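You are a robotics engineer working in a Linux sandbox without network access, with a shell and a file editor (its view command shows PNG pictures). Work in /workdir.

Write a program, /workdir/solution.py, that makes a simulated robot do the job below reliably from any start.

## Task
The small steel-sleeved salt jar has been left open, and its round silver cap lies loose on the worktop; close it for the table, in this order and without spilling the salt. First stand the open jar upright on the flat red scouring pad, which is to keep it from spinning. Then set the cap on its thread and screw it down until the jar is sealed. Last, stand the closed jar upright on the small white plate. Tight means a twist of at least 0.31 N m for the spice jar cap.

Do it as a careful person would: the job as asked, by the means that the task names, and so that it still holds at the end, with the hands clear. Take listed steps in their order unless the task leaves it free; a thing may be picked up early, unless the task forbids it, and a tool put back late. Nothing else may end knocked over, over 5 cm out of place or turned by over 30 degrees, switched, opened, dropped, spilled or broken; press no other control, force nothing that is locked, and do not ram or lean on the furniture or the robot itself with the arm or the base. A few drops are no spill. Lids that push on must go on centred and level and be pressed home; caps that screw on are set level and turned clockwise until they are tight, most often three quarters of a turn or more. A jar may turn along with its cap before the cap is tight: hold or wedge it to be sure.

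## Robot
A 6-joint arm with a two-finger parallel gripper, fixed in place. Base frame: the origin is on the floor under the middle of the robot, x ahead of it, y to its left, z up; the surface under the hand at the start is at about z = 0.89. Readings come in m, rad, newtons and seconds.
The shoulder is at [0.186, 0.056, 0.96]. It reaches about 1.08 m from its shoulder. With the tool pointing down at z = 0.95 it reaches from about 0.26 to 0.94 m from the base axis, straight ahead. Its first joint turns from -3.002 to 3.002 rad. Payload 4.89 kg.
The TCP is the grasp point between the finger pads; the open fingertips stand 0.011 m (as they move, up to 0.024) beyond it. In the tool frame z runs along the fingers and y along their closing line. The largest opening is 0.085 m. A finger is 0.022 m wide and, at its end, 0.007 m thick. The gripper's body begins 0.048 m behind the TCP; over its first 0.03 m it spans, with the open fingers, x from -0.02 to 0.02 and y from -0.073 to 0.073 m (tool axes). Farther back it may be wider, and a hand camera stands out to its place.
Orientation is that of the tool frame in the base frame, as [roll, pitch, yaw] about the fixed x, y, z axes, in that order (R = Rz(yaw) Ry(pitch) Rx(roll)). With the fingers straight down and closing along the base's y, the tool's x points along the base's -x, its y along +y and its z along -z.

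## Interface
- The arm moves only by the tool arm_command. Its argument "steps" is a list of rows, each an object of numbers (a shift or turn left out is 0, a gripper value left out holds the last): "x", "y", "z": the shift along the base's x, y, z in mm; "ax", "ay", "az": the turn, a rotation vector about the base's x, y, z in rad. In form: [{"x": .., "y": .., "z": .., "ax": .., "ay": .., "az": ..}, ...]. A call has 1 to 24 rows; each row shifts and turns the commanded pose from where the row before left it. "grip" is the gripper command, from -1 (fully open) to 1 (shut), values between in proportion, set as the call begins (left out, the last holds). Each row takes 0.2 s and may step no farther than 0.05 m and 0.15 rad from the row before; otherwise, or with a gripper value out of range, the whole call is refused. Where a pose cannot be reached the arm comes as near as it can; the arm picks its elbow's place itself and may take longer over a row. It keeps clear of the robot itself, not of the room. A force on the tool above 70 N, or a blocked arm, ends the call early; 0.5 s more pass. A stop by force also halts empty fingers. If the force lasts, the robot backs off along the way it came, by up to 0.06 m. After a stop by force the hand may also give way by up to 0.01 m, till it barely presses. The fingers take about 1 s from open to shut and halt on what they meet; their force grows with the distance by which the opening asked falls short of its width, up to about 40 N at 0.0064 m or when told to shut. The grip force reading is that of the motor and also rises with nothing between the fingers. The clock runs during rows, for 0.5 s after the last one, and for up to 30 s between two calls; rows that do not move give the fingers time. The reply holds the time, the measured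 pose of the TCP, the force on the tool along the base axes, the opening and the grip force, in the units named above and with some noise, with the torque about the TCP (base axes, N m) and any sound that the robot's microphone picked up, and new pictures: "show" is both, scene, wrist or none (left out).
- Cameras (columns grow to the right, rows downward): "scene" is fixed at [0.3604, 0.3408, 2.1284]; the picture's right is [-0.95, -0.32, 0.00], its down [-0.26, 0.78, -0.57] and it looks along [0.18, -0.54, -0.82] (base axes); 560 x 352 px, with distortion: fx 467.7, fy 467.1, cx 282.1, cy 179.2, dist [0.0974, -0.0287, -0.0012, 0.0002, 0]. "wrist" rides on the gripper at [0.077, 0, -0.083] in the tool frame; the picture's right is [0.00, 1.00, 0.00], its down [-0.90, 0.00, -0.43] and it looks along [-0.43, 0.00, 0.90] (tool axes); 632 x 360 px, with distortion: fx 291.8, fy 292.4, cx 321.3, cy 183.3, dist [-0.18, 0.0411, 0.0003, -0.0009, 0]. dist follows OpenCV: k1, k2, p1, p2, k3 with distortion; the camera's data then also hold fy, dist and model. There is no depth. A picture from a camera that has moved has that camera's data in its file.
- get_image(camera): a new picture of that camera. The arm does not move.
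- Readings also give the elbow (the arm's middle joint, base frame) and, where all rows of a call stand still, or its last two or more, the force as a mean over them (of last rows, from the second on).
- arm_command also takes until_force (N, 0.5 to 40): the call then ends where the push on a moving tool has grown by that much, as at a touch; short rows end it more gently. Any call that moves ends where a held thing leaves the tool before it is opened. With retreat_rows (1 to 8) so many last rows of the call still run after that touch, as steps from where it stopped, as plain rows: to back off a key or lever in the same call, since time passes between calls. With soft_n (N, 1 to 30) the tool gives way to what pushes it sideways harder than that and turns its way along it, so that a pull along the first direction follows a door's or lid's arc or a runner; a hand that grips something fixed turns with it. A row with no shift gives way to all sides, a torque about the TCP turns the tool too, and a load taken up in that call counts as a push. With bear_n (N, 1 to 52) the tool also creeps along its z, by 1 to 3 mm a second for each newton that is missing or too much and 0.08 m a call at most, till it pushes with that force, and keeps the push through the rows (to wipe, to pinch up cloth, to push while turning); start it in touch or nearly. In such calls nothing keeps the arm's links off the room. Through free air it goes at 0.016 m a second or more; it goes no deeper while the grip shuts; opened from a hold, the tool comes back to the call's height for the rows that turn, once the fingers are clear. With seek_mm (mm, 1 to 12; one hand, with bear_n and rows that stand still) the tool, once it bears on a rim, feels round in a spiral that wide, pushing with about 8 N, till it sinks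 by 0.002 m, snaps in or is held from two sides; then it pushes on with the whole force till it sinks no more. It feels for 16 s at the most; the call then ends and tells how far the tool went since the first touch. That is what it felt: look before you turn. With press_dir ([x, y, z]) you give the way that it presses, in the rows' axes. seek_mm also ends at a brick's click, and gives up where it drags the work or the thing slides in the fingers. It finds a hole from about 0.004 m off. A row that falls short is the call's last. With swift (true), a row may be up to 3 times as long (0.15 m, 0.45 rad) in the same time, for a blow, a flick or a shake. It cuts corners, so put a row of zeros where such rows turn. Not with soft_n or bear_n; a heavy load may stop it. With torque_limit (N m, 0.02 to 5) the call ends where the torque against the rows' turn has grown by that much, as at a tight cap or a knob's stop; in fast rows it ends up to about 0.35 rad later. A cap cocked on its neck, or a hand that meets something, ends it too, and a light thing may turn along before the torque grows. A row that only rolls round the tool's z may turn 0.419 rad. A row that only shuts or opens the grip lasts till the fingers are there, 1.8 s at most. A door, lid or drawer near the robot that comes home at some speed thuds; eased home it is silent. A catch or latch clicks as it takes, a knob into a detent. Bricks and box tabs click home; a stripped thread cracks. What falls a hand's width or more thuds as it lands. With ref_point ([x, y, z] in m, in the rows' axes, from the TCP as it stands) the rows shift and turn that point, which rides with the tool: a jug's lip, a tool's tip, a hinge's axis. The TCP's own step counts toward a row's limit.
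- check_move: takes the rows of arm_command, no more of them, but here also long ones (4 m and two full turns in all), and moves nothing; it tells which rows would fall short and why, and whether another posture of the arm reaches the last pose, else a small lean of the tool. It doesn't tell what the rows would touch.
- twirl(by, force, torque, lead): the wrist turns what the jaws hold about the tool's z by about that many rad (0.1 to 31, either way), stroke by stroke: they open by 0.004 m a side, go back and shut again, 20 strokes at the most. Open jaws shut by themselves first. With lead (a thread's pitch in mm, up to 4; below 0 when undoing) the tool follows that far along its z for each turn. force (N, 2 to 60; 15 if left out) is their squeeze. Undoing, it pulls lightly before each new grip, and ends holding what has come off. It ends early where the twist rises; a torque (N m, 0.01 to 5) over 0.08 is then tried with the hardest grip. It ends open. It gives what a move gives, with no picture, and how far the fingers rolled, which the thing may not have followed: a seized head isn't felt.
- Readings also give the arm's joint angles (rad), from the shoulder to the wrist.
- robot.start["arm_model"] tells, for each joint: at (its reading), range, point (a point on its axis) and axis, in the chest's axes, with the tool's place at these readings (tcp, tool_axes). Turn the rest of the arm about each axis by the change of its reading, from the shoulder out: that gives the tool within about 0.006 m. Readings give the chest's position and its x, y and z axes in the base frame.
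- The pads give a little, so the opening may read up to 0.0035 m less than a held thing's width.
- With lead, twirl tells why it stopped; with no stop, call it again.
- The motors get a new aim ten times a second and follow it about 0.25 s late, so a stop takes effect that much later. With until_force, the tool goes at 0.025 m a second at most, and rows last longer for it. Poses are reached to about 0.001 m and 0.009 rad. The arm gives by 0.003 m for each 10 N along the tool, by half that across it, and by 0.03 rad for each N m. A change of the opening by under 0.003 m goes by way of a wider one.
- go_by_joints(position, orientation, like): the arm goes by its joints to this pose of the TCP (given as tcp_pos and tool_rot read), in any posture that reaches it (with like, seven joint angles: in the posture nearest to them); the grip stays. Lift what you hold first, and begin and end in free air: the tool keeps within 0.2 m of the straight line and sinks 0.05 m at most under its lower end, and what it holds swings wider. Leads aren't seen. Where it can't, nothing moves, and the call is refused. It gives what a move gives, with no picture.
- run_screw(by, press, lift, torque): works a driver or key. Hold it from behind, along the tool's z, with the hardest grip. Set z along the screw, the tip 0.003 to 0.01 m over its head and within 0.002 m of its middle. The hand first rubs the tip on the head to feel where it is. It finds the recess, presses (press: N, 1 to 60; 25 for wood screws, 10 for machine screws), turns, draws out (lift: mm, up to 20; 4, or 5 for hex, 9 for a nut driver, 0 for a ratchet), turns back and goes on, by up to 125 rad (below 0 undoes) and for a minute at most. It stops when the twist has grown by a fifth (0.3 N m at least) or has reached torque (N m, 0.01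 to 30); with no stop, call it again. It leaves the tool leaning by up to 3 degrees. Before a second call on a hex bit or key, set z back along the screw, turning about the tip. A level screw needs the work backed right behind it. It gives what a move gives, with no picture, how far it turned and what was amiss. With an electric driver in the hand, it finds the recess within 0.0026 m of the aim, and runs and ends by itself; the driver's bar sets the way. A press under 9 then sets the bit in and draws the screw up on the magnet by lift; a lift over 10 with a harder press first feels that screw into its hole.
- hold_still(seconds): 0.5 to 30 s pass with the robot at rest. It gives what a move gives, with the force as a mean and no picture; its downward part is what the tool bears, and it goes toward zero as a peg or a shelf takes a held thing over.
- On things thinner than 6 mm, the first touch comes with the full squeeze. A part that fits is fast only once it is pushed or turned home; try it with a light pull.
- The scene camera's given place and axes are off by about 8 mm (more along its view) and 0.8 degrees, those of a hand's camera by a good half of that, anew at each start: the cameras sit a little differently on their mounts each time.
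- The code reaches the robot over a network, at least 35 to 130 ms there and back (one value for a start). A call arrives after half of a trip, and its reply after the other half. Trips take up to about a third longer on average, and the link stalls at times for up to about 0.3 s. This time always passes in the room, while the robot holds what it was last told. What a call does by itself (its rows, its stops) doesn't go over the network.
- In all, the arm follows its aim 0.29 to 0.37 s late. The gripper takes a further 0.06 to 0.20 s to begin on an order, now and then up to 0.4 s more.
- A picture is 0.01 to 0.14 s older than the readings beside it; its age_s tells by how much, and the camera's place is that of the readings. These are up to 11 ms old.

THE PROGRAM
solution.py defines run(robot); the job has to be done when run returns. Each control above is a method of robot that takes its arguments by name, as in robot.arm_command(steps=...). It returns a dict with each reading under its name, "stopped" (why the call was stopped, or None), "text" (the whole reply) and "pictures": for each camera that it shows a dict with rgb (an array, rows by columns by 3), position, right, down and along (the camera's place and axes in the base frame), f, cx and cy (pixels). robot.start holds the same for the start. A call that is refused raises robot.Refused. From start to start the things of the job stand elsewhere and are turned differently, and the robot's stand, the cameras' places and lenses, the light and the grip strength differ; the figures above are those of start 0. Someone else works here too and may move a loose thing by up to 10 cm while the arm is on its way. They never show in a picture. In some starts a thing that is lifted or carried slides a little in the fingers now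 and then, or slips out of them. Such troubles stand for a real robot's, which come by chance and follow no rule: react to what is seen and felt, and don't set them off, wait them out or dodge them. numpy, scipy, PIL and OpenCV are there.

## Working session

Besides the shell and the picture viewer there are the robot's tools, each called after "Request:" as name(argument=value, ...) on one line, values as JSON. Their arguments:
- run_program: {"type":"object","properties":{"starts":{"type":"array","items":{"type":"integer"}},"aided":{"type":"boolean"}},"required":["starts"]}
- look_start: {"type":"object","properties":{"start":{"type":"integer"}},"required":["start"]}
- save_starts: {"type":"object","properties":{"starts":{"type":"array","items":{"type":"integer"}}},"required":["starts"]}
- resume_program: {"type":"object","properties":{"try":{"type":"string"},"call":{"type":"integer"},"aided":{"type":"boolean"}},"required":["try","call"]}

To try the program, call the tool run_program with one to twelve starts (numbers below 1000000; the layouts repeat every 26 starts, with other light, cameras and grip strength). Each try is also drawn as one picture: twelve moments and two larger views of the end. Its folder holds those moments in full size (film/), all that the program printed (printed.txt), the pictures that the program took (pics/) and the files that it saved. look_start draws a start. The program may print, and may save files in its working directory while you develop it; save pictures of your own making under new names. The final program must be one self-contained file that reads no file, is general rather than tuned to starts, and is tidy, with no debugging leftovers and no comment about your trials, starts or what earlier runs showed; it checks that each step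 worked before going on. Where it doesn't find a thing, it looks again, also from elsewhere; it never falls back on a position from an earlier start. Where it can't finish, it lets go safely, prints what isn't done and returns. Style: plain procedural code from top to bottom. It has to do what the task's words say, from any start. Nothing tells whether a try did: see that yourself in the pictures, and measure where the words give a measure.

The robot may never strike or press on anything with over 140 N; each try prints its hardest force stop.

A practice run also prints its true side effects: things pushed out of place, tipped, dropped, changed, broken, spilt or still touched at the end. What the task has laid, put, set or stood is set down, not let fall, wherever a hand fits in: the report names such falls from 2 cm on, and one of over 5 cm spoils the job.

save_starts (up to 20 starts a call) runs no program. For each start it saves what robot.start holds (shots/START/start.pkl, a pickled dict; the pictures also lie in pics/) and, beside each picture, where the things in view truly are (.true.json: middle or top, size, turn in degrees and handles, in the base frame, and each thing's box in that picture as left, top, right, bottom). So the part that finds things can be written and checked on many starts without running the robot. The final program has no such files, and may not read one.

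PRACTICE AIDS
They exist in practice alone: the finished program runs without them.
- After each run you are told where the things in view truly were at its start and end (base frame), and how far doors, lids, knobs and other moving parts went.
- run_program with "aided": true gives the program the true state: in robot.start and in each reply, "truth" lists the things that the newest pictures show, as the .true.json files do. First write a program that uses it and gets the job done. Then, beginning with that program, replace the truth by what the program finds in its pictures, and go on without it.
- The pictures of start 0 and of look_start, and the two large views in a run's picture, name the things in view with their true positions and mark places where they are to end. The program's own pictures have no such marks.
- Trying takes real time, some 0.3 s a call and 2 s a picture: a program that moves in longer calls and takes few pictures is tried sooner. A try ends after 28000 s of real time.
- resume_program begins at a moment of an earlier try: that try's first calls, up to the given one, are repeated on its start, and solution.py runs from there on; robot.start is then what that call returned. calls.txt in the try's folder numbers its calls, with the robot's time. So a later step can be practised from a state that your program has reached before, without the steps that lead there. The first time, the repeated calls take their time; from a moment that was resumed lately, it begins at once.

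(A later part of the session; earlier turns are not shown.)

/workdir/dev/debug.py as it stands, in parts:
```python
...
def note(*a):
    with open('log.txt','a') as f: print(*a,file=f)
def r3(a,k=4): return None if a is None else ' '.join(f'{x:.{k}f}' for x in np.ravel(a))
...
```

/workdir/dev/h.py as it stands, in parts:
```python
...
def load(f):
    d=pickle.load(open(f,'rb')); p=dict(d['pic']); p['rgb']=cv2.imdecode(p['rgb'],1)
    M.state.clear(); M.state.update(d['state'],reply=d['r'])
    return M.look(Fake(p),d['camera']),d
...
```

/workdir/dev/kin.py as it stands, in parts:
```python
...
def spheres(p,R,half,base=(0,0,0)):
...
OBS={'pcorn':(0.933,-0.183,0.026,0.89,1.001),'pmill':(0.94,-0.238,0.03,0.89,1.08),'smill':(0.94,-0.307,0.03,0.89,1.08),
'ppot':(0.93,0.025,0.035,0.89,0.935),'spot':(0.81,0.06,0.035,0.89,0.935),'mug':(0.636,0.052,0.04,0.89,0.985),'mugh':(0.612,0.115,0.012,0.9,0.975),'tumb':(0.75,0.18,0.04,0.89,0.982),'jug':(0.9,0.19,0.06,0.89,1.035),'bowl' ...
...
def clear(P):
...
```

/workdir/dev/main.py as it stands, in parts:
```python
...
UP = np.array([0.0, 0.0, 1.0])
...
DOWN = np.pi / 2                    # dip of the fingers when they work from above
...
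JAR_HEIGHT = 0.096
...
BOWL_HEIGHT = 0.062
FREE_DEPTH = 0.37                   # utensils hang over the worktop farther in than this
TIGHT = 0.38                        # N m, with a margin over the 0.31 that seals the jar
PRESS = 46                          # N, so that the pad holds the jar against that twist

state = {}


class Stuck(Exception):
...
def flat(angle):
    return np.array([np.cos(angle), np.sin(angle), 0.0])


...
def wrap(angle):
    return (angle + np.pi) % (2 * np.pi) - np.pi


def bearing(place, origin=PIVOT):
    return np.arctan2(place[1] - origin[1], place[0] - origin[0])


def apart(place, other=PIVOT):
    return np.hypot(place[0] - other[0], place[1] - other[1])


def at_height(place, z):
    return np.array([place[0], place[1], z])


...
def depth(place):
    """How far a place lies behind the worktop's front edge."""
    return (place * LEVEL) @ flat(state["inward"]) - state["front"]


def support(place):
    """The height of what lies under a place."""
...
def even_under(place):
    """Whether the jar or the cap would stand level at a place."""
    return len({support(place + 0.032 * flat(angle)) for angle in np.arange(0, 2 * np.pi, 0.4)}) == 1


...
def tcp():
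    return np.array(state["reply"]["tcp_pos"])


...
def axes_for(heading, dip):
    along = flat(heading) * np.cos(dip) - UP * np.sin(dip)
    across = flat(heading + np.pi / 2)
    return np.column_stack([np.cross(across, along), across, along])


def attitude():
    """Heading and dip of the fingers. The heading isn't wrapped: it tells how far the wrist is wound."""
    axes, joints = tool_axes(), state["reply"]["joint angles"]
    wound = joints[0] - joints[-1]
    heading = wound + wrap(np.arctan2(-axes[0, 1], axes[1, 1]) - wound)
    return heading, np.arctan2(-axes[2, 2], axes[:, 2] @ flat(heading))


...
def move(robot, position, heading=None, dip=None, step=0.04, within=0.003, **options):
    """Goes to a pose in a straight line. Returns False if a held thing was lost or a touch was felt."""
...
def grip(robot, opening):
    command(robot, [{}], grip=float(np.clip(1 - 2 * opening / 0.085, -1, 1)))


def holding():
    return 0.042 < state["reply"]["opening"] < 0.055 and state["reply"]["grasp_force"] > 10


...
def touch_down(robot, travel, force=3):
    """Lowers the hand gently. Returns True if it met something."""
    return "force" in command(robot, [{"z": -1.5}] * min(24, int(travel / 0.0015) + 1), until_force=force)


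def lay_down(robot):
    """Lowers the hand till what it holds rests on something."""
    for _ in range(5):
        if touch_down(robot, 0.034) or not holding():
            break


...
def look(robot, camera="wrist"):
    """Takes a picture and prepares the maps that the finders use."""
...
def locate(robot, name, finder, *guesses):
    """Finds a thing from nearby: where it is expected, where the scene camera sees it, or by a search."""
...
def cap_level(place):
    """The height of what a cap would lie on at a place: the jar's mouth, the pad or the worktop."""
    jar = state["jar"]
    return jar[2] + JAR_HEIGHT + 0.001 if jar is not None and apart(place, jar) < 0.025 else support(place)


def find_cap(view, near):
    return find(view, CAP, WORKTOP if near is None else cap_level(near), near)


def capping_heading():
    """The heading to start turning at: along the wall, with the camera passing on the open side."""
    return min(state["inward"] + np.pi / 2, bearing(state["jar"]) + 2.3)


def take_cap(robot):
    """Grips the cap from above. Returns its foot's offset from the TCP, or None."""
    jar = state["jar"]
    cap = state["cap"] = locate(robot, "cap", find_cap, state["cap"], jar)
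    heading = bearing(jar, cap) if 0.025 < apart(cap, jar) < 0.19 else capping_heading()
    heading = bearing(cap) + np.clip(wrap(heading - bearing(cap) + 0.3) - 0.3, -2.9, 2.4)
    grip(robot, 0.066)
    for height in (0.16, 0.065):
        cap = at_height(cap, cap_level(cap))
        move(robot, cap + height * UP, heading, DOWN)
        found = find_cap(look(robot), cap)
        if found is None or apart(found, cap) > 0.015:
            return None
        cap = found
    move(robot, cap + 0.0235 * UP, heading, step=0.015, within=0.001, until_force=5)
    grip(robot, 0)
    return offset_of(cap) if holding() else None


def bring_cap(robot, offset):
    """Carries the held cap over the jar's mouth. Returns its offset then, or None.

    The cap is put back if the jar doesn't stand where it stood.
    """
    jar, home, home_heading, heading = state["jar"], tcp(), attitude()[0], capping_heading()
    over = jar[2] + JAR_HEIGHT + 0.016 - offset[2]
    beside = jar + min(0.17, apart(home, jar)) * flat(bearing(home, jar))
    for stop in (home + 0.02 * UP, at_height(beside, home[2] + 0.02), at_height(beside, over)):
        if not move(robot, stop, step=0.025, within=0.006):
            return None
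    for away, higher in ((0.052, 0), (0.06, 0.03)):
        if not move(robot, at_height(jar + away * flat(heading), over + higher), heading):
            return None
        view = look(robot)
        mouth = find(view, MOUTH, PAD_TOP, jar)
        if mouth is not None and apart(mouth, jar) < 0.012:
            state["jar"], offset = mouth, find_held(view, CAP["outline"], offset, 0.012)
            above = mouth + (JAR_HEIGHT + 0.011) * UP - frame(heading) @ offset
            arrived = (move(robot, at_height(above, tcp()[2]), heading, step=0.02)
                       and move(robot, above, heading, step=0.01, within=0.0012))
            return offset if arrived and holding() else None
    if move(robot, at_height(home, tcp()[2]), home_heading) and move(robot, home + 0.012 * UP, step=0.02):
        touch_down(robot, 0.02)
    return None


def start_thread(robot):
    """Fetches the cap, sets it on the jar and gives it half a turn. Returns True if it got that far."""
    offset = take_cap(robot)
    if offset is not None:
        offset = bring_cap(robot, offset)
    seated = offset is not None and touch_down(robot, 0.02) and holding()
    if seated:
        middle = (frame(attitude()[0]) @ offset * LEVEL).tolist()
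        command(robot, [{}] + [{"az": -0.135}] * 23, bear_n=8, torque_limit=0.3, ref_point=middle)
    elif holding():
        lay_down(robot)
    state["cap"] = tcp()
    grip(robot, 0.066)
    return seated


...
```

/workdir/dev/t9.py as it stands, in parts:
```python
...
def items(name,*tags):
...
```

View /workdir/dev/z.jpg

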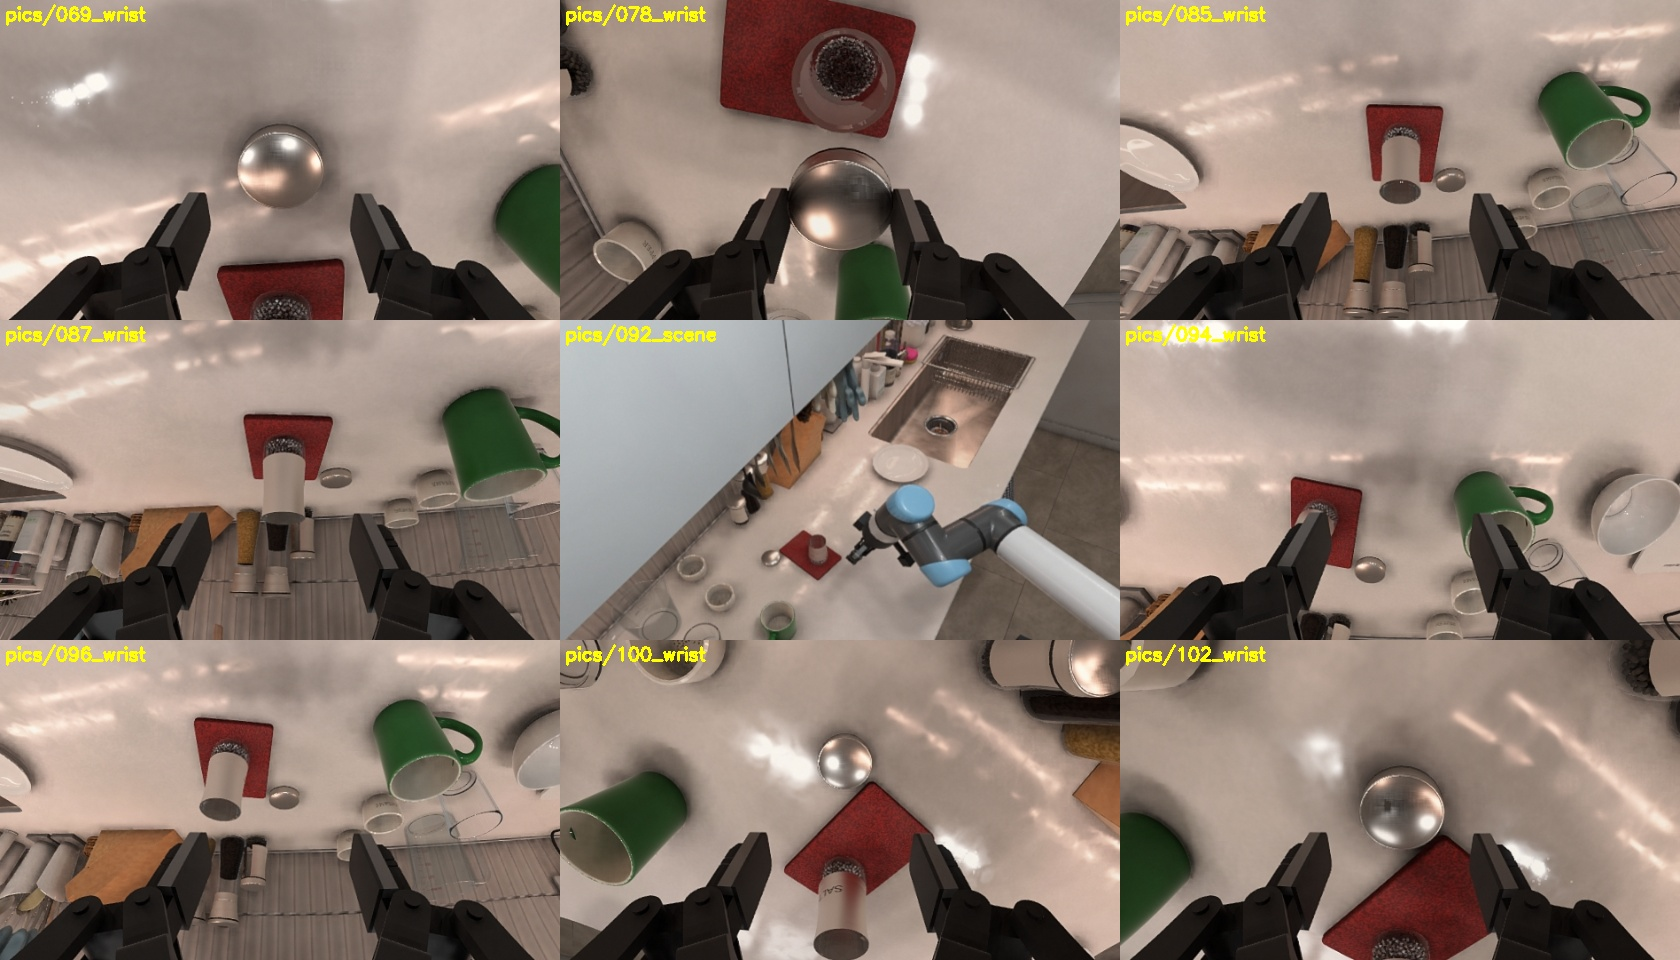

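```bash
cd /workdir/dev; cat kin.py; cat inject.py | head -60; cat build.sh; python3 - <<'E'
import pickle,glob
f=sorted(glob.glob('/workdir/shots/*/start.pkl'))[0]
s=pickle.load(open(f,'rb'))
for j in s['arm_model']['joints'] if 'joints' in s['arm_model'] else [s['arm_model']]: print(j)
E
```

```text
import numpy as np
from lib import tool_axes
B=np.array([0.06,0,0.96])
def ik(p,R,base=(0,0,0)):
    """returns joint points; base=(x,y,yaw) of robot in world"""
    c,s=np.cos(base[2]),np.sin(base[2])
    O=np.array([base[0]+0.06*c,base[1]+0.06*s,0.96])
    z=R[:,2]; w2=p-0.242*z
    d=w2-O; r=np.hypot(d[0],d[1])
    if r<0.134: return None
    q1=np.arctan2(d[1],d[0])-np.arcsin(0.134/r)
    u=np.array([np.cos(q1),np.sin(q1),0]); n=np.array([-u[1],u[0],0])
    a=np.cross(z,n); a/=np.linalg.norm(a)       # wrist-2 axis, outward for tool down
    w1=w2-0.1*a; f=w1-0.127*n
    x,h=(f-O)@u,f[2]-O[2]; D=np.hypot(x,h)
    ce=(D*D-0.425**2-0.392**2)/(2*0.425*0.392)
    if abs(ce)>1: return None
    q4=np.arccos(ce); al=np.arctan2(h,x)+np.arctan2(0.392*np.sin(q4),0.425+0.392*ce)
    e=O+0.425*(np.cos(al)*u+np.sin(al)*np.array([0,0,1]))+0.007*n
    q2=np.pi/2-al
    pa=np.arctan2(a[2],a@u); q5=pa+q2+q4
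    q6=np.arccos(np.clip(z@n,-1,1))
    return dict(q=np.array([q1-base[2],q2,q4,q5,q6]),e=e,f=f,w1=w1,w2=w2,a=a,n=n,z=z)
def seg(a,b,r,k=6): return [(*(a+(b-a)*t),r) for t in np.linspace(0,1,k)]
def spheres(p,R,half,base=(0,0,0)):
    K=ik(p,R,base)
    if K is None: return None,None
    n,a,z=K['n'],K['a'],K['z']
    P={'fore':seg(K['e'],K['f'],0.04,14),'w1':seg(K['f']-0.02*n,K['w1'],0.043),'w2':seg(K['w1']-0.02*a,K['w2'],0.043),'w3':seg(K['w2']-0.02*z,p-0.1*z,0.042,10)}
    T=lambda x,y,zz:p+R@np.array([x,y,zz])
    dz=np.sqrt(0.0575**2-(0.037-(0.0427-half))**2)-0.044
    g=[]
    for sg in(-1,1):
        for x in(-0.007,0,0.007):
            g+=seg(T(x,sg*(half+0.004),0.007+dz),T(x,sg*(half+0.007),-0.024+dz),0.004)
        for x in(-0.008,0,0.008):
            g+=seg(T(x,sg*(half+0.008),-0.031+dz),T(x,sg*(half+0.0255),-0.04+dz),0.006,4)
            g+=seg(T(x,sg*(half+0.0255),-0.04+dz),T(x,sg*0.062,-0.084),0.006)
    P['fing']=g
    P['cam']=[(*T(0.08,0,-0.092),0.024)]
    P['box']=[(*T(-0.045,0,-0.10),0.022)]
    return {k:np.array(v) for k,v in P.items()},K
OBS={'pcorn':(0.933,-0.183,0.026,0.89,1.001),'pmill':(0.94,-0.238,0.03,0.89,1.08),'smill':(0.94,-0.307,0.03,0.89,1.08),
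'ppot':(0.93,0.025,0.035,0.89,0.935),'spot':(0.81,0.06,0.035,0.89,0.935),'mug':(0.636,0.052,0.04,0.89,0.985),'mugh':(0.612,0.115,0.012,0.9,0.975),'tumb':(0.75,0.18,0.04,0.89,0.982),'jug':(0.9,0.19,0.06,0.89,1.035),'bowl':(0.64,0.27,0.065,0.89,0.952)}
def plank(name,x,y,w,t,z0):
    for i,s in enumerate(np.linspace(-(w-t)/2,(w-t)/2,5)):
        OBS[f'{name}{i}']=(x+s*np.cos(np.radians(-38)),y+s*np.sin(np.radians(-38)),t/2,z0,1.46)
plank('wt',0.796,-0.244,0.116,0.008,1.187); plank('nt',0.794,-0.199,0.062,0.009,1.201); plank('ws',0.795,-0.295,0.055,0.007,1.117); plank('ss',0.796,-0.151,0.058,0.016,1.192); plank('la',0.793,-0.114,0.076,0.034,1.199)
OBS['scr']=(0.786,-0.332,0.021,1.27,1.46); OBS['cg']=(0.785,-0.434,0.06,1.26,1.46); OBS['rg']=(0.79,-0.55,0.06,1.1,1.46)
ON=list(OBS); OA=np.array([OBS[k] for k in ON])
def clear(P):
    best=(9,None,None)
    for k,S in P.items():
        dr=np.hypot(S[:,None,0]-OA[None,:,0],S[:,None,1]-OA[None,:,1])-OA[None,:,2]
        dz=np.maximum(OA[None,:,3]-S[:,None,2],S[:,None,2]-OA[None,:,4])
        d=np.where((dr>0)&(dz>0),np.hypot(dr,dz),np.maximum(dr,dz))-S[:,None,3]
        i=np.unravel_index(d.argmin(),d.shape)
        if d[i]<best[0]: best=(d[i],k,ON[i[1]])
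        t=(S[:,2]-S[:,3]).min()-0.89
        if t<best[0]: best=(t,k,'top')
    return best
if __name__=='__main__':
    print(ik(np.array([0.9072,-0.0894,0.9544]),tool_axes(-0.1,np.radians(35.7)))['q'])
    jars=[(0.948,-0.114,0,-0.05),(0.969,-0.105,-0.05,0),(0.937,-0.096,0,0),(0.894,-0.107,0,0.05),(0.961,-0.059,-0.05,-0.05),(0.869,-0.097,0,0),(0.876,-0.058,0,0.05),(0.906,-0.061,-0.05,0)]
    for dip,zz in((36,0.962),(42,0.966),(48,0.968)):
      print('dip',dip)
      for x,y,bx,by in jars:
        row=[]
        for h in(0,-10,-20,-30,-40,-50):
            R=tool_axes(np.radians(h),np.radians(dip)); u=np.array([np.cos(np.radians(h)),np.sin(np.radians(h)),0])
            w=(9,0,0)
            for back,up,half in((0,0,0.032),(0.02,0,0.032),(0.04,0.01,0.032),(0.08,0.02,0.032),(0,0.015,0.026),(0.05,0.02,0.026)):
                P,K=spheres(np.array([x,y,zz+up])-(back+0.003)*u,R,half,(bx,by,0))
                w=min(w,clear(P) if P else (-1,'ik','ik'))
            row.append(f'{w[0]*1000:4.0f} {w[1]:4s}/{w[2]:5s}')
        print(x,y,' | '.join(row))

# ---- fault injection (dev only): beliefs are shifted once, as if the thing had been moved after it was seen
RNG=np.random.default_rng(); DONE=set()
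def once(k):
    if k in DONE: return False
    DONE.add(k); return True
def kick(k,p,d,lo=0,hi=6.283):
    q=p+d*flat(state['inward']+RNG.uniform(lo,hi)); note('    INJECT',k,r3(p),'->',r3(q)); return q
_sj,_bc,_sp,_loc=sight_jar,bring_cap,survey_plate,locate
def sight_jar(robot):
    h=_sj(robot)
    if once('jar'):
        state['jar']=kick('jar',state['jar'],0.07,2.2,4.1)
    elif once('pad0'): state['pad']=kick('pad',state['pad'],0.1)
    return h
def bring_cap(robot,offset):
    if once('mouth'): state['jar']=kick('mouth',state['jar'],0.05)
    return _bc(robot,offset)
def survey_plate(robot):
    _sp(robot)
    if once('plate'): state['plate']=kick('plate',state['plate'],0.1)
def locate(robot,name,finder,*g):
    p=_loc(robot,name,finder,*g)
    if name=='cap' and g and once('cap'): p=kick('cap',p,0.09)
    return p
cd /workdir/dev; cat main.py debug.py > ../solution.py
{'at': [-1.14965, -0.03229, 0.0, 1.38928, 1.35717, 1.5708, -1.14947], 'range': [[-2.96706, 2.96706], [-1.65806, 1.95477], [0.0, 0.0], [0.03491, 2.86234], [-1.15192, 4.76475], [-2.96706, 2.96706], [-3.05433, 3.05433]], 'point': [[0.06, 0.0, 0.0], [0.1859, 0.0564, 0.0], [0.1859, 0.0564, 0.0], [0.0608, 0.0153, 0.4248], [0.2174, -0.3343, 0.5079], [0.3333, -0.2823, 0.5079], [0.3742, -0.3736, 0.4079]], 'axis': [[0.0, 0.0, 1.0], [0.9126, 0.4088, 0.0], [0.0, 0.0, 0.0], [0.9126, 0.4088, 0.0], [-0.9126, -0.4088, 0.0], [-0.4088, 0.9126, 0.0], [0.0, 0.0, -1.0]], 'slides': [False, False, False, False, False, False, False], 'tcp': [0.3742, -0.3736, 0.2659], 'tool_axes': [[-1.0, 0.0003, 0.0], [0.0003, 1.0, 0.0], [0.0, 0.0, -1.0]]}
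```

```bash
cd /workdir/dev; python3 - <<'E'
import json,glob,numpy as np
seen=set()
for f in sorted(glob.glob('/workdir/shots/0/*.true.json')+glob.glob('/workdir/shots/1/*.true.json')+glob.glob('/workdir/shots/11/*.true.json')+glob.glob('/workdir/shots/*/*.true.json')[:0]):
    d=json.load(open(f))
    T=d if isinstance(d,list) else d.get('things',d)
    for t in T:
        if t['name'] in seen: continue
        seen.add(t['name']); print(f.split('/')[3],t['name'],t.get('centre'),t.get('size'),t.get('yaw'))
E
ls /workdir/shots | head; ls /workdir/shots/0; grep -h "find_front_edge" /workdir/runs/047_start40[6-9]/log.txt; grep -h -m1 "T cap" /workdir/runs/047_start40[6-9]/log.txt
```

```text
0
1
10
11
12
13
14
15
16
17
pics
start.pkl
     find_front_edge  0.0000 0.3000 
     find_front_edge  0.0000 0.3000 
     find_front_edge  0.0000 0.3550 
     find_front_edge  0.0000 0.3000 
    T cap 0.540 -0.180 0.897 -90.0 0
    T cap 0.540 -0.180 0.897 -90.0 0
    T cap 0.590 -0.180 0.897 -90.0 0
    T cap 0.540 -0.180 0.897 -90.0 0
```

```bash
cd /workdir/dev; cp main.py main_v6.py; python3 - <<'E'
s=open('main.py').read()
def rep(a,b):
    global s
    assert s.count(a)==1,(s.count(a),a)
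    s=s.replace(a,b)
rep('''FREE_DEPTH = 0.37                   # utensils hang over the worktop farther in than this
''','''FREE_DEPTH = 0.37                   # farther in than this, an upright hand comes near the hanging utensils
''')
rep('''def take_cap(robot):
    """Grips the cap from above. Returns its foot's offset from the TCP, or None."""
    jar = state["jar"]
    cap = state["cap"] = locate(robot, "cap", find_cap, state["cap"], jar)
    heading = bearing(jar, cap) if 0.025 < apart(cap, jar) < 0.19 else capping_heading()
    heading = bearing(cap) + np.clip(wrap(heading - bearing(cap) + 0.3) - 0.3, -2.9, 2.4)
    grip(robot, 0.066)
    for height in (0.16, 0.065):
        cap = at_height(cap, cap_level(cap))
        move(robot, cap + height * UP, heading, DOWN)
        found = find_cap(look(robot), cap)
        if found is None or apart(found, cap) > 0.015:
            return None
        cap = found
    move(robot, cap + 0.0235 * UP, heading, step=0.015, within=0.001, until_force=5)
''','''def drawn_back(place, heading, dip, rise_by):
    """Where the TCP gets from a place when the hand backs along its fingers till it is that much higher."""
    return place + rise_by * (UP - flat(heading) / np.tan(dip))


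def over_cap(cap, dip):
    """The TCP's place on the cap, with the fingertips just clear of what it lies on."""
    return cap + (0.0235 * np.sin(dip) + 0.011 * abs(np.cos(dip))) * UP


def room_at_cap(cap, heading, dip):
    """By how much the hand, as a set of balls, passes the jar, the hanging utensils and the things by the wall."""
    jar = state["jar"]
    balls = np.concatenate([drawn_back(over_cap(cap, dip), heading, dip, height)
                            + HAND[:, :3] @ axes_for(heading, dip).T for height in (0, 0.06, 0.12)])
    z = balls[:, 2]
    gaps = (np.maximum(apart(balls.T, jar) - 0.025, z - jar[2] - JAR_HEIGHT),
            np.maximum(0.46 - depth(balls), 1.15 - z), 0.6 - depth(balls))
    return (np.min(gaps, 0) - np.tile(HAND[:, 3], 3)).min()


def attitude_for_cap(cap):
    """The heading and dip to take the cap at: upright, unless the hand has to lean to get at it."""
    jar = state["jar"]
    if apart(cap, jar) < 0.025:
        return capping_heading(), DOWN
    wanted = bearing(jar, cap) if apart(cap, jar) < 0.19 else capping_heading()
    headings = [bearing(cap) + np.clip(wrap(wanted + turn - bearing(cap) + 0.3) - 0.3, -2.9, 2.4)
                for turn in sorted(np.radians(range(-165, 181, 15)), key=abs)]
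    choices = [(heading, DOWN + lean) for lean in np.radians([0, 10, -10, 20, -20, 30, -30]) for heading in headings]
    return max(choices, key=lambda choice: min(room_at_cap(cap, *choice), 0.012))


def take_cap(robot):
    """Grips the cap from above. Returns its foot's offset from the TCP, or None."""
    cap = state["cap"] = locate(robot, "cap", find_cap, state["cap"], state["jar"])
    heading, dip = attitude_for_cap(cap)
    grip(robot, 0.066)
    for height in (0.125, 0.04):
        cap = at_height(cap, cap_level(cap))
        move(robot, drawn_back(over_cap(cap, dip), heading, dip, height), heading, dip)
        found = find_cap(look(robot), cap)
        if found is None or apart(found, cap) > 0.015:
            return None
        cap = found
    move(robot, over_cap(cap, dip), heading, step=0.015, within=0.001, until_force=5)
''')
rep('''    jar, home, home_heading, heading = state["jar"], tcp(), attitude()[0], capping_heading()
    over = jar[2] + JAR_HEIGHT + 0.016 - offset[2]
    beside = jar + min(0.17, apart(home, jar)) * flat(bearing(home, jar))
    for stop in (home + 0.02 * UP, at_height(beside, home[2] + 0.02), at_height(beside, over)):
        if not move(robot, stop, step=0.025, within=0.006):
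            return None
''','''    jar, home, home_heading, dip = state["jar"], tcp(), attitude()[0], state["dip"]
    heading = capping_heading() if dip == DOWN else home_heading
    over = jar[2] + JAR_HEIGHT + 0.016 - offset[2]
    beside = at_height(jar + min(0.17, apart(home, jar)) * flat(bearing(home, jar)), home[2])
    for place, height in ((home, 0.02), (beside, 0.02), (beside, over - home[2])):
        if not move(robot, drawn_back(place, home_heading, dip, height), step=0.025, within=0.006):
            return None
''')
rep('''    if move(robot, at_height(home, tcp()[2]), home_heading) and move(robot, home + 0.012 * UP, step=0.02):
        touch_down(robot, 0.02)
    return None
''','''    if (move(robot, drawn_back(home, home_heading, dip, tcp()[2] - home[2]), home_heading)
            and move(robot, home + 0.012 * UP, step=0.02)):
        touch_down(robot, 0.02)
    return None
''')
rep('''    """Fetches the cap, sets it on the jar and gives it half a turn. Returns True if it got that far."""
''','''    """Fetches the cap, sets it on the jar and gives it half a turn. Returns True if it got that far.

    A leaning hand has no room to turn: it leaves the cap on the jar, to be gripped anew.
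    """
''')
rep('''    if seated:
        middle''','''    upright = state["dip"] == DOWN
    if seated and upright:
        middle''')
rep('''    elif holding():
        lay_down(robot)
    state["cap"] = tcp()
    grip(robot, 0.066)
    return seated
''','''    elif holding() and not seated:
        lay_down(robot)
    state["cap"] = tcp()
    grip(robot, 0.066)
    return seated and upright
''')
rep('''
state = {}
''','''
# The open hand as balls (x, y, z, radius) in tool axes: fingers, wrist, camera and the box opposite it.
HAND = np.array([(0, side * y, z, 0.013) for side in (-1, 1) for y, z in ((0.03, 0.01), (0.052, -0.03), (0.058, -0.07))]
                + [(0, 0, z, 0.043) for z in np.arange(-0.1, -0.29, -0.03)]
                + [(0.08, 0, -0.092, 0.024), (-0.045, 0, -0.1, 0.022)])

state = {}
''')
open('main.py','w').write(s)
E
cat > deep.py <<'E'
import numpy as np, main as M
from kin import *
M.state.update(inward=0.0,front=0.30,pad=np.array([0,0,0.]),plate=None)
for jx,jy in ((0.67,-0.17),(0.67,-0.33),(0.56,-0.3)):
  M.state['jar']=np.array([jx,jy,0.899]); OBS['JAR']=(jx,jy,0.025,0.89,0.995)
  import kin; kin.ON=list(OBS); kin.OA=np.array([OBS[k] for k in kin.ON])
  print('jar',jx,jy)
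  for cx in (0.6,0.68,0.72,0.75,0.78,0.81,0.85):
    row=[]
    for dy in (-0.14,-0.07,0,0.07,0.14):
        cap=np.array([cx,jy+dy,0.89])
        if M.apart(cap,M.state['jar'])<0.055: row.append(' '*33); continue
        h,d=M.attitude_for_cap(cap); w=(9,0,0)
        for up in (0,0.04,0.08,0.125):
            P,K=spheres(M.drawn_back(M.over_cap(cap,d),h,d,up),M.axes_for(h,d),0.033)
            if P is None: w=(-1,'ik','ik'); break
            for k,v in P.items():
                c=clear({k:v})
                if c[2]=='top' and k=='fing':
                    c=clear({k:v+[0,0,0.0,0]}) if up else (9,0,0)
                w=min(w,c)
        row.append(f'h{np.degrees(h):4.0f} d{np.degrees(d):3.0f} {1000*M.room_at_cap(cap,h,d):3.0f} {w[0]*1000:3.0f} {w[1]:4s}/{w[2]:5s} ')
    print(f'{cx-0.3:.2f}','|'.join(row))
E
python3 deep.py
```

```text
jar 0.67 -0.17
0.30 h  63 d 90  65  46 fing/top   |h  15 d 90  17  21 box /JAR   |h   0 d 70  15  26 box /JAR   |h -75 d 90  17  21 box /JAR   |h -63 d 90  65   4 fing/mug   
0.38 h  94 d 90  33  29 fing/ws0   |h  98 d 70  16   3 w3  /cg    |                                 |h -98 d 70  16  11 cam /mug   |h -94 d 90  33  -1 cam /mug   
0.42 h  50 d 80  14  27 w2  /cg    |h-114 d110  16  29 cam /wt0   |                                 |h 114 d110  16  31 fing/JAR   |h -50 d 80  14 -17 cam /mug   
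0.45 h  45 d 70  13  26 w3  /cg    |h-131 d120  16  20 cam /ws0   |h -45 d 70  -7  -9 fing/JAR   |h 129 d120  15  29 fing/JAR   |h -45 d 70  13 -25 cam /mug   
0.48 h  38 d 60  19  42 cam /top   |h  43 d 60  17  15 box /ws0   |h -45 d 60   0  -2 fing/JAR   |h -43 d 60  17  10 cam /mug   |h -38 d 60  19 -13 cam /mug   
0.51 h   0 d 60   8  14 box /ws0   |h   3 d 60   8  20 box /ws0   |h  30 d 60  -2  17 fing/ws0   |h  -3 d 60   8  29 cam /JAR   |h   0 d 60   8   1 fing/spot  
0.55 h  15 d 60 -17   2 box /ws4   |h  15 d 60 -17  -9 w3  /ws0   |h  15 d 60 -17   1 w2  /wt0   |h  15 d 60 -17   9 cam /JAR   |h  15 d 60 -17   1 fing/spot  
jar 0.67 -0.33
0.30 h  63 d 90  65  46 fing/top   |h  15 d 90  17  21 box /JAR   |h   0 d 70  15  26 box /JAR   |h -75 d 90  17  21 box /JAR   |h -63 d 90  65  46 fing/top   
0.38 h  94 d 90  33   8 w2  /cg    |h  98 d 70  16 -10 w3  /rg    |                                 |h -98 d 70  16  22 w3  /la0   |h -94 d 90  33  29 w2  /wt0   
0.42 h  50 d 80  14 -21 fing/rg    |h-114 d110  16   3 fing/rg    |                                 |h 116 d110  16  23 cam /ws0   |h -50 d 80  14  29 box /wt0   
0.45 h  45 d 70  13 -21 fing/rg    |h-131 d120  16   3 fing/rg    |h  45 d 70  -7  -9 fing/JAR   |h -64 d 60  16  35 box /wt0   |h -45 d 70  13  39 w2  /la0   
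0.48 h  38 d 60  19 -11 box /rg    |h  43 d 60  17  -9 fing/rg    |h  45 d 60   0  -2 fing/JAR   |h -43 d 60  17  27 box /wt0   |h -38 d 60  19  42 cam /top   
0.51 h   0 d 60   8   6 box /rg    |h   3 d 60   8  29 cam /JAR   |h  30 d 60  -2  21 cam /JAR   |h  -3 d 60   8  10 box /ws0   |h   0 d 60   8  26 box /wt0   
0.55 h  15 d 60 -17 -35 w3  /rg    |h  15 d 60 -17   2 fing/rg    |h  15 d 60 -17  10 cam /JAR   |h  15 d 60 -17 -19 box /ws0   |h  15 d 60 -17   4 w2  /wt0   
jar 0.56 -0.3
0.30 h  98 d 90  54  46 fing/top   |h -15 d 90  12  14 cam /JAR   |                                 |h 105 d 90  12  14 cam /JAR   |h-106 d 90  54  46 fing/top   
0.38 h 102 d 90  33   2 w2  /cg    |h 107 d 90  33  20 w2  /cg    |h 112 d 90  26  26 fing/ws0   |h-120 d 90  16  29 w2  /wt0   |h-116 d 90  21  42 w2  /wt0   
0.42 h  60 d 80  13 -10 fing/rg    |h  51 d 80  14   2 w3  /cg    |h  60 d 80  13  22 w2  /cg    |h -51 d 80  14  19 w3  /wt0   |h  60 d 80  13  12 w2  /wt0   
0.45 h  45 d 70  13 -19 fing/rg    |h  45 d 70  13  21 w3  /cg    |h  45 d 70  13  29 w3  /cg    |h  45 d 70  13  30 box /ws0   |h  45 d 70  13  26 w3  /wt0   
0.48 h  45 d 60  15 -23 fing/rg    |h  45 d 60  15   6 fing/rg    |h  45 d 60  15  37 w3  /cg    |h  45 d 60  15  14 box /ws0   |h  45 d 60  15  17 fing/ws0   
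0.51 h   0 d 60   8  23 fing/rg    |h   0 d 60   8  42 cam /top   |h  -0 d 60   8   8 box /ws0   |h  -0 d 60   8  25 box /wt0   |h  -0 d 60   8  42 cam /top   
0.55 h  15 d 60 -17 -24 fing/rg    |h  15 d 60 -17  18 w3  /cg    |h  15 d 60 -17  -5 box /ws3   |h  15 d 60 -17  -5 w3  /ws0   |h  15 d 60 -17   3 w2  /wt0   
```

```bash
cd /workdir/dev; cat > inject2.py <<'E'

# ---- fault injection (dev only): the cap is first laid at a random place behind or beside the jar
RNG=np.random.default_rng(); DONE=[]
_st,_afc=start_thread,attitude_for_cap
def start_thread(robot):
    global attitude_for_cap
    if not DONE:
        DONE.append(1); jar=state['jar']; inw=flat(state['inward']); al=flat(state['inward']+np.pi/2)
        first=state['cap']
        for _ in range(500):
            t=jar+(RNG.uniform(0.39,0.52)-depth(jar))*inw+RNG.uniform(-0.13,0.13)*al
            t[2]=support(t)
            if apart(t,jar)>0.085 and even_under(t) and (t-first)@al<0.07 and room_at_cap(t,*_afc(t))>0.003: break
        h,d=_afc(t); note('    INJECT',r3(t),'depth',r3(depth(t)),'jar',r3(jar),np.degrees([h,d]))
        attitude_for_cap=lambda cap:(h,d)
        off=take_cap(robot); attitude_for_cap=_afc
        if off is not None:
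            move(robot,drawn_back(tcp(),h,d,0.125),step=0.025)
            move(robot,drawn_back(over_cap(t,d),h,d,0.125),step=0.025)
            move(robot,drawn_back(over_cap(t,d),h,d,0.01),step=0.02)
            lay_down(robot); grip(robot,0.066)
            move(robot,drawn_back(tcp(),h,d,0.125),step=0.025)
        return False
    return _st(robot)
_afc2=_afc
def _afc(cap):
    r=_afc2(cap)
    return r
E
sh build.sh
```

```text
(no output)
```

Request:
resume_program(try="048_start531", call=68, aided=true)

```text
start 531: the program ran to its end; ended at 362 s after 202 calls; force stops 0; side effects: none; picture: runs/049_start531/film.png
truly, at the start (base frame, m): rock salt jar middle [1.011, -0.009, 0.938], turned -22.0 degrees; scouring pad middle [0.743, -0.123, 0.895], turned -12.0 degrees; side plate middle [0.677, -0.573, 0.9], turned 106.0 degrees; spice jar cap middle [0.59, -0.08, 0.897], turned -90.0 degrees; mug middle [0.68, 0.12, 0.937], turned 110.0 degrees; ladle middle [0.843, -0.064, 1.326], turned -38.0 degrees; serving spoon middle [0.846, -0.101, 1.323], turned -38.0 degrees; narrow turner middle [0.844, -0.149, 1.327], turned -38.0 degrees; wide turner middle [0.846, -0.194, 1.32], turned -38.0 degrees; wooden spatula middle [0.845, -0.245, 1.285], turned -38.0 degrees
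truly, at the end (base frame, m): rock salt jar middle [0.718, -0.116, 0.947], turned -27.0 degrees; scouring pad middle [0.746, -0.121, 0.894], turned -12.0 degrees; side plate middle [0.677, -0.573, 0.9], turned 106.0 degrees; spice jar cap middle [0.718, -0.116, 1.006], turned 108.0 degrees; mug middle [0.68, 0.12, 0.937], turned 110.0 degrees; wide turner middle [0.846, -0.194, 1.32], turned -38.0 degrees; wooden spatula middle [0.845, -0.245, 1.285], turned -38.0 degrees; spice jar cap middle [0.983, -0.133, 0.994], turned -90.0 degrees; narrow turner middle [0.844, -0.149, 1.327], turned -38.0 degrees; serving spoon middle [0.846, -0.101, 1.323], turned -38.0 degrees; ladle middle [0.843, -0.064, 1.326], turned -38.0 degrees; pepper mill head middle [0.99, -0.188, 1.053], turned to 0.0 degrees (shut 0.0, open 360.0); peppercorn jar middle [0.983, -0.133, 0.938], turned -90.0 degrees; pepper mill middle [0.99, -0.188, 0.959], turned -90.0 degrees; sesame pinch pot middle [0.86, 0.11, 0.913], turned -90.0 degrees; sesame mill head middle [0.99, -0.257, 1.053], turned to -0.0 degrees (shut 0.0, open 360.0)
truly, parts that move: pepper mill head turns from 0 (shut) to 360 (open) degrees: 0 at the start, 0 to 0 on the way, 0 at the end; sesame mill head turns from 0 (shut) to 360 (open) degrees: -0 at the start, -0 to -0 on the way, -0 at the end
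Stopped, as the cap couldn't be set on its thread. Not done: screw the cap tight, stand the jar on the plate.
```

```bash
cd /workdir/runs/049_start531; grep -n "" log.txt | sed -n 30,150p | cut -c1-190
```

```text
30:118.3 look_towards.m n6 | 0.5781 -0.0376 1.1199 | -0.073 1.054 | F 0.1 0.4 -0.5 Tz -0.03 w 0.0656 g 0.1 q7 -0.3 
31:  pic 10 look_towards wrist
32:     find CAP 0.8279 -0.0575 0.8900 fit 0.72
33:119.8 look_towards.m n3 | 0.5720 -0.0929 1.1193 | -0.178 1.176 | F 0.0 -0.4 0.6 Tz 0.02 w 0.0656 g 0.2 q7 -0.297 
34:  pic 11 look_towards wrist
35:     find_pad  0.7427 -0.1226 2.9418 
36:121.5 look_towards.m n4 | 0.5811 0.0014 1.1204 | -0.006 1.016 | F 1.0 -0.6 0.1 Tz -0.02 w 0.0656 g 0.1 q7 -0.29 
37:  pic 12 look_towards wrist
38:     find JAR 0.7286 -0.1265 0.8900 fit 0.74
39:123.6 sight_jar.m n4 | 0.5512 -0.0931 1.0597 | -0.185 0.873 | F -0.1 -0.6 -0.1 Tz 0.03 w 0.0656 g 0.0 q7 -0.316 
40:  pic 13 sight_jar wrist
41:     find JAR 0.7175 -0.1205 0.8990 fit 0.74
42:     clear_heading  -0.2685 
43:125.3 look_towards.m n4 | 0.5779 -0.0388 1.1203 | -0.071 1.058 | F 0.1 -0.5 -0.6 Tz 0.0 w 0.0656 g 0.0 q7 -0.304 
44:  pic 14 look_towards wrist
45:     find CAP 0.8292 -0.0568 0.8900 fit 0.70
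46:126.4 take_cap.g n1 | 0.5779 -0.0389 1.1204 | -0.071 1.056 | F -0.7 0.0 0.0 Tz -0.01 w 0.0656 g 0.1 q7 -0.305 
47:128.4 take_cap.m n7 | 0.7684 -0.0206 1.0401 | -0.529 1.047 | F 0.2 -0.1 0.2 Tz 0.02 w 0.0656 g 0.1 q7 0.326 
48:  pic 15 take_cap wrist
49:     find CAP 0.8301 -0.0582 0.8900 fit 0.80
50:130.2 take_cap.m n4 | 0.8091 -0.0474 0.9560 | -0.529 1.047 | F 0.0 -0.4 -0.1 Tz 0.01 w 0.0656 g 0.2 q7 0.297 
51:  pic 16 take_cap wrist
52:     find CAP 0.8298 -0.0582 0.8900 fit 0.72
53:133.5 take_cap.m n5 | 0.8289 -0.0579 0.9191 | -0.528 1.046 | F 0.2 -0.4 0.2 Tz -0.02 w 0.0656 g 0.1 q7 0.288 stopped in row 5: the force on the tool changed by as much as was aske
54:135.4 take_cap.g n1 | 0.8286 -0.0579 0.9211 | -0.527 1.042 | F 0.8 0.6 3.0 Tz 0.0 w 0.0504 g 35.6 q7 0.288 
55:136.5 bring_cap.m n2 | 0.8179 -0.0518 0.9387 | -0.530 1.049 | F -0.5 0.2 -1.2 Tz -0.02 w 0.0504 g 35.3 q7 0.295 
56:137.6 bring_cap.m n2 | 0.8192 -0.0526 0.9417 | -0.529 1.049 | F -0.2 1.0 -0.1 Tz 0.0 w 0.0504 g 35.4 q7 0.295 
57:139.5 bring_cap.m n6 | 0.7686 -0.0218 1.0416 | -0.528 1.051 | F -0.4 0.1 0.4 Tz 0.0 w 0.0504 g 35.3 q7 0.323 
58:141.2 bring_cap.m n5 | 0.7627 -0.1471 1.0422 | -0.526 1.042 | F 0.3 0.3 -1.3 Tz -0.01 w 0.0504 g 35.7 q7 0.14 
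59:    T jar 0.719 -0.119 0.947 -27.0 0
60:    T pad 0.747 -0.121 0.894 -12.0 0
61:    T cap 0.764 -0.148 1.019 108.0 0
62:  pic 17 bring_cap wrist
63:     find MOUTH 0.7193 -0.1192 0.8990 fit 0.84
64:     find_held CAP 0.0012 0.0000 -0.0311 fit 0.49
65:143.3 bring_cap.m n4 | 0.7180 -0.1183 1.0422 | -0.526 1.051 | F 0.2 0.4 -1.1 Tz 0.02 w 0.0504 g 35.8 q7 0.155 
66:144.4 bring_cap.m n2 | 0.7182 -0.1184 1.0368 | -0.526 1.051 | F 0.1 -0.6 -0.4 Tz -0.01 w 0.0504 g 35.3 q7 0.155 
67:146.7 start_thread.t n14 | 0.7186 -0.1188 1.0288 | -0.526 1.051 | F 0.0 0.7 0.5 Tz 0.02 w 0.0504 g 35.7 q7 0.155 stopped in row 9: the force on the tool changed by as much as was aske
68:148.0 start_thread.g n1 | 0.7181 -0.1189 1.0288 | -0.525 1.046 | F -1.3 -0.3 -0.2 Tz 0.0 w 0.0656 g 0.1 q7 0.155 
69:149.1 rise.m n2 | 0.7183 -0.1186 1.0601 | -0.534 1.051 | F 0.9 0.5 -0.6 Tz 0.01 w 0.0656 g 0.1 q7 0.164 
70:150.9 look_towards.m n6 | 0.5726 -0.0918 1.1208 | -0.173 1.175 | F -0.4 0.3 -0.3 Tz 0.0 w 0.0656 g 0.1 q7 -0.3 
71:    T cap 0.719 -0.119 1.006 108.0 0
72:  pic 18 look_towards wrist
73:     find_pad  0.7427 -0.1226 2.9418 
74:152.7 sight_jar.m n4 | 0.5513 -0.0899 1.0592 | -0.183 0.875 | F 0.9 -0.1 0.7 Tz 0.02 w 0.0656 g 0.1 q7 -0.312 
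75:  pic 19 sight_jar wrist
76:     find JAR 0.7215 -0.1185 0.8990 fit 0.76
77:     follow_jar  0.7215 -0.1185 0.8990 
78:     clear_heading  -0.2645 
79:154.4 look_towards.m n4 | 0.5717 -0.0920 1.1197 | -0.176 1.233 | F 0.7 0.4 0.3 Tz -0.03 w 0.0656 g 0.0 q7 -0.295 
80:  pic 20 look_towards wrist
81:     find CAP 0.7231 -0.1181 0.9960 fit 0.70
82:155.5 take_cap.g n1 | 0.5717 -0.0921 1.1196 | -0.176 1.233 | F 0.2 -0.5 -0.4 Tz 0.03 w 0.0656 g 0.0 q7 -0.295 
83:159.4 take_cap.m n16 | 0.7224 -0.1169 1.1454 | 1.570 1.571 | F -0.7 -0.7 0.0 Tz -0.01 w 0.0656 g 0.0 q7 -1.944 
84:  pic 21 take_cap wrist
85:     find CAP 0.7193 -0.1173 0.9960 fit 0.73
86:161.2 take_cap.m n4 | 0.7198 -0.1176 1.0600 | 1.570 1.571 | F 0.2 0.1 -0.6 Tz 0.02 w 0.0656 g 0.1 q7 -1.946 
87:  pic 22 take_cap wrist
88:     find CAP 0.7181 -0.1178 0.9960 fit 0.76
89:164.3 take_cap.m n4 | 0.7177 -0.1177 1.0192 | 1.570 1.571 | F -0.7 -0.1 -0.1 Tz 0.02 w 0.0656 g 0.0 q7 -1.948 
90:166.4 take_cap.g n1 | 0.7178 -0.1179 1.0194 | 1.571 1.568 | F -0.1 0.2 0.2 Tz -0.01 w 0.05 g 35.6 q7 -1.951 
91:167.5 bring_cap.m n2 | 0.7177 -0.1179 1.0391 | 1.571 1.568 | F -0.2 0.1 -1.2 Tz -0.01 w 0.05 g 35.5 q7 -1.951 
92:168.6 bring_cap.m n2 | 0.7177 -0.1178 1.0396 | 1.571 1.574 | F 0.0 0.7 -2.3 Tz 0.0 w 0.05 g 35.4 q7 -1.948 
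93:169.7 bring_cap.m n2 | 0.7190 -0.1173 1.0342 | 1.571 1.571 | F 0.1 -0.1 -2.4 Tz -0.03 w 0.05 g 35.8 q7 -1.946 
94:171.0 bring_cap.m n3 | 0.7212 -0.0674 1.0354 | 1.571 1.575 | F 0.0 0.4 -1.3 Tz -0.01 w 0.05 g 35.4 q7 -1.874 
95:    T jar 0.722 -0.069 0.963 -27.0 1
96:    T pad 0.747 -0.121 0.895 -12.0 0
97:    T cap 0.721 -0.069 1.022 108.0 1
98:  pic 23 bring_cap wrist
99:     find MOUTH None fit 0.40
100:172.8 bring_cap.m n2 | 0.7211 -0.0585 1.0640 | 1.571 1.567 | F -0.5 -0.2 -2.0 Tz -0.02 w 0.05 g 35.3 q7 -1.864 
101:    T jar 0.721 -0.059 0.991 -27.0 0
102:    T cap 0.721 -0.060 1.050 108.0 0
103:  pic 24 bring_cap wrist
104:     find MOUTH None fit 0.49
105:174.6 bring_cap.m n3 | 0.7178 -0.1180 1.0643 | 1.571 1.574 | F -0.5 -0.4 -2.4 Tz 0.03 w 0.05 g 35.4 q7 -1.95 
106:175.9 bring_cap.m n3 | 0.7180 -0.1180 1.0309 | 1.571 1.567 | F -0.3 -0.1 -1.7 Tz -0.01 w 0.05 g 35.7 q7 -1.951 
107:178.6 bring_cap.t n14 | 0.7178 -0.1175 1.0194 | 1.571 1.567 | F 0.3 0.0 -1.3 Tz -0.01 w 0.05 g 35.6 q7 -1.951 stopped in row 11: the force on the tool changed by as much as was ask
108:179.8 lay_down.t n23 | 0.7178 -0.1174 1.0193 | 1.571 1.567 | F 0.6 -0.6 -0.1 Tz 0.04 w 0.05 g 35.1 q7 -1.951 stopped in row 3: the force on the tool changed by as much as was aske
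109:181.1 start_thread.g n1 | 0.7178 -0.1173 1.0194 | 1.571 1.567 | F 0.2 0.6 -1.3 Tz 0.02 w 0.0653 g 0.1 q7 -1.951 
110:182.4 rise.m n3 | 0.7181 -0.1180 1.0599 | 1.571 1.567 | F -0.2 -0.5 0.1 Tz 0.03 w 0.0653 g 0.0 q7 -1.951 
111:186.3 look_towards.m n16 | 0.5703 -0.0925 1.1195 | -0.177 1.188 | F -0.2 0.2 0.1 Tz -0.01 w 0.0653 g 0.0 q7 -0.3 
112:    T jar 0.718 -0.118 0.947 -27.0 0
113:    T pad 0.747 -0.121 0.894 -12.0 0
114:    T cap 0.718 -0.118 1.006 108.0 0
115:  pic 25 look_towards wrist
116:     find_pad  0.7427 -0.1226 2.9418 
117:188.1 sight_jar.m n4 | 0.5522 -0.0876 1.0609 | -0.177 0.873 | F -0.2 -0.4 0.0 Tz -0.01 w 0.0653 g 0.2 q7 -0.311 
118:  pic 26 sight_jar wrist
119:     find JAR 0.7206 -0.1176 0.8990 fit 0.76
120:     follow_jar  0.7206 -0.1176 0.8990 
121:     clear_heading  -0.2634 
122:189.8 look_towards.m n4 | 0.5725 -0.0917 1.1197 | -0.178 1.229 | F 0.4 0.8 0.4 Tz -0.03 w 0.0653 g 0.1 q7 -0.291 
123:  pic 27 look_towards wrist
124:     find CAP 0.7221 -0.1175 0.9960 fit 0.70
125:190.9 take_cap.g n1 | 0.5725 -0.0917 1.1196 | -0.178 1.227 | F -0.3 -0.1 -1.3 Tz -0.01 w 0.0653 g 0.0 q7 -0.291 
126:194.8 take_cap.m n16 | 0.7227 -0.1171 1.1447 | 1.571 1.573 | F 0.3 0.2 0.1 Tz -0.04 w 0.0653 g 0.2 q7 -1.946 
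127:  pic 28 take_cap wrist
128:     find CAP 0.7188 -0.1158 0.9960 fit 0.70
129:196.7 take_cap.m n4 | 0.7184 -0.1158 1.0607 | 1.571 1.573 | F -0.3 0.3 0.0 Tz -0.01 w 0.0653 g 0.1 q7 -1.946 
130:  pic 29 take_cap wrist
131:     find CAP 0.7182 -0.1168 0.9960 fit 0.75
132:199.7 take_cap.m n4 | 0.7176 -0.1171 1.0189 | 1.571 1.573 | F 0.8 0.4 0.9 Tz 0.02 w 0.0653 g 0.1 q7 -1.948 
133:201.8 take_cap.g n1 | 0.7177 -0.1170 1.0192 | 1.571 1.573 | F 0.0 0.8 1.4 Tz 0.0 w 0.05 g 35.1 q7 -1.948 
134:203.1 bring_cap.m n2 | 0.7180 -0.1173 1.0391 | 1.571 1.573 | F -1.0 -0.1 -1.3 Tz 0.02 w 0.05 g 34.8 q7 -1.948 
135:204.3 bring_cap.m n2 | 0.7180 -0.1172 1.0385 | 1.571 1.567 | F 0.4 0.2 -1.8 Tz 0.03 w 0.05 g 35.0 q7 -1.951 
136:205.4 bring_cap.m n2 | 0.7179 -0.1166 1.0345 | 1.571 1.573 | F 0.4 -0.7 -1.7 Tz 0.0 w 0.05 g 35.3 q7 -1.948 
137:206.6 bring_cap.m n3 | 0.7208 -0.0648 1.0332 | 1.571 1.573 | F 0.3 0.4 -2.3 Tz 0.0 w 0.05 g 35.7 q7 -1.871 
138:    T jar 0.721 -0.066 0.961 -27.0 0
139:    T pad 0.747 -0.121 0.895 -12.0 0
140:    T cap 0.721 -0.066 1.020 108.0 0
141:  pic 30 bring_cap wrist
142:     find MOUTH None fit 0.42
143:208.3 bring_cap.m n2 | 0.7207 -0.0582 1.0648 | 1.571 1.573 | F 0.0 0.5 -2.2 Tz -0.02 w 0.05 g 34.7 q7 -1.861 
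144:    T jar 0.721 -0.059 0.992 -27.0 0
145:    T cap 0.721 -0.059 1.051 108.0 0
146:  pic 31 bring_cap wrist
147:     find MOUTH 0.7309 0.0036 0.8990 fit 0.53
148:210.1 bring_cap.m n3 | 0.7169 -0.1168 1.0648 | 1.572 1.570 | F -0.9 0.1 -2.1 Tz -0.03 w 0.05 g 35.1 q7 -1.95 
149:211.4 bring_cap.m n3 | 0.7185 -0.1169 1.0316 | 1.572 1.570 | F 0.1 0.7 -1.8 Tz -0.02 w 0.05 g 35.2 q7 -1.95 
150:214.2 bring_cap.t n14 | 0.7180 -0.1172 1.0191 | 1.572 1.570 | F 0.1 -1.4 -1.7 Tz -0.04 w 0.05 g 35.2 q7 -1.95 stopped in row 11: the force on the tool changed by as much as was ask
```

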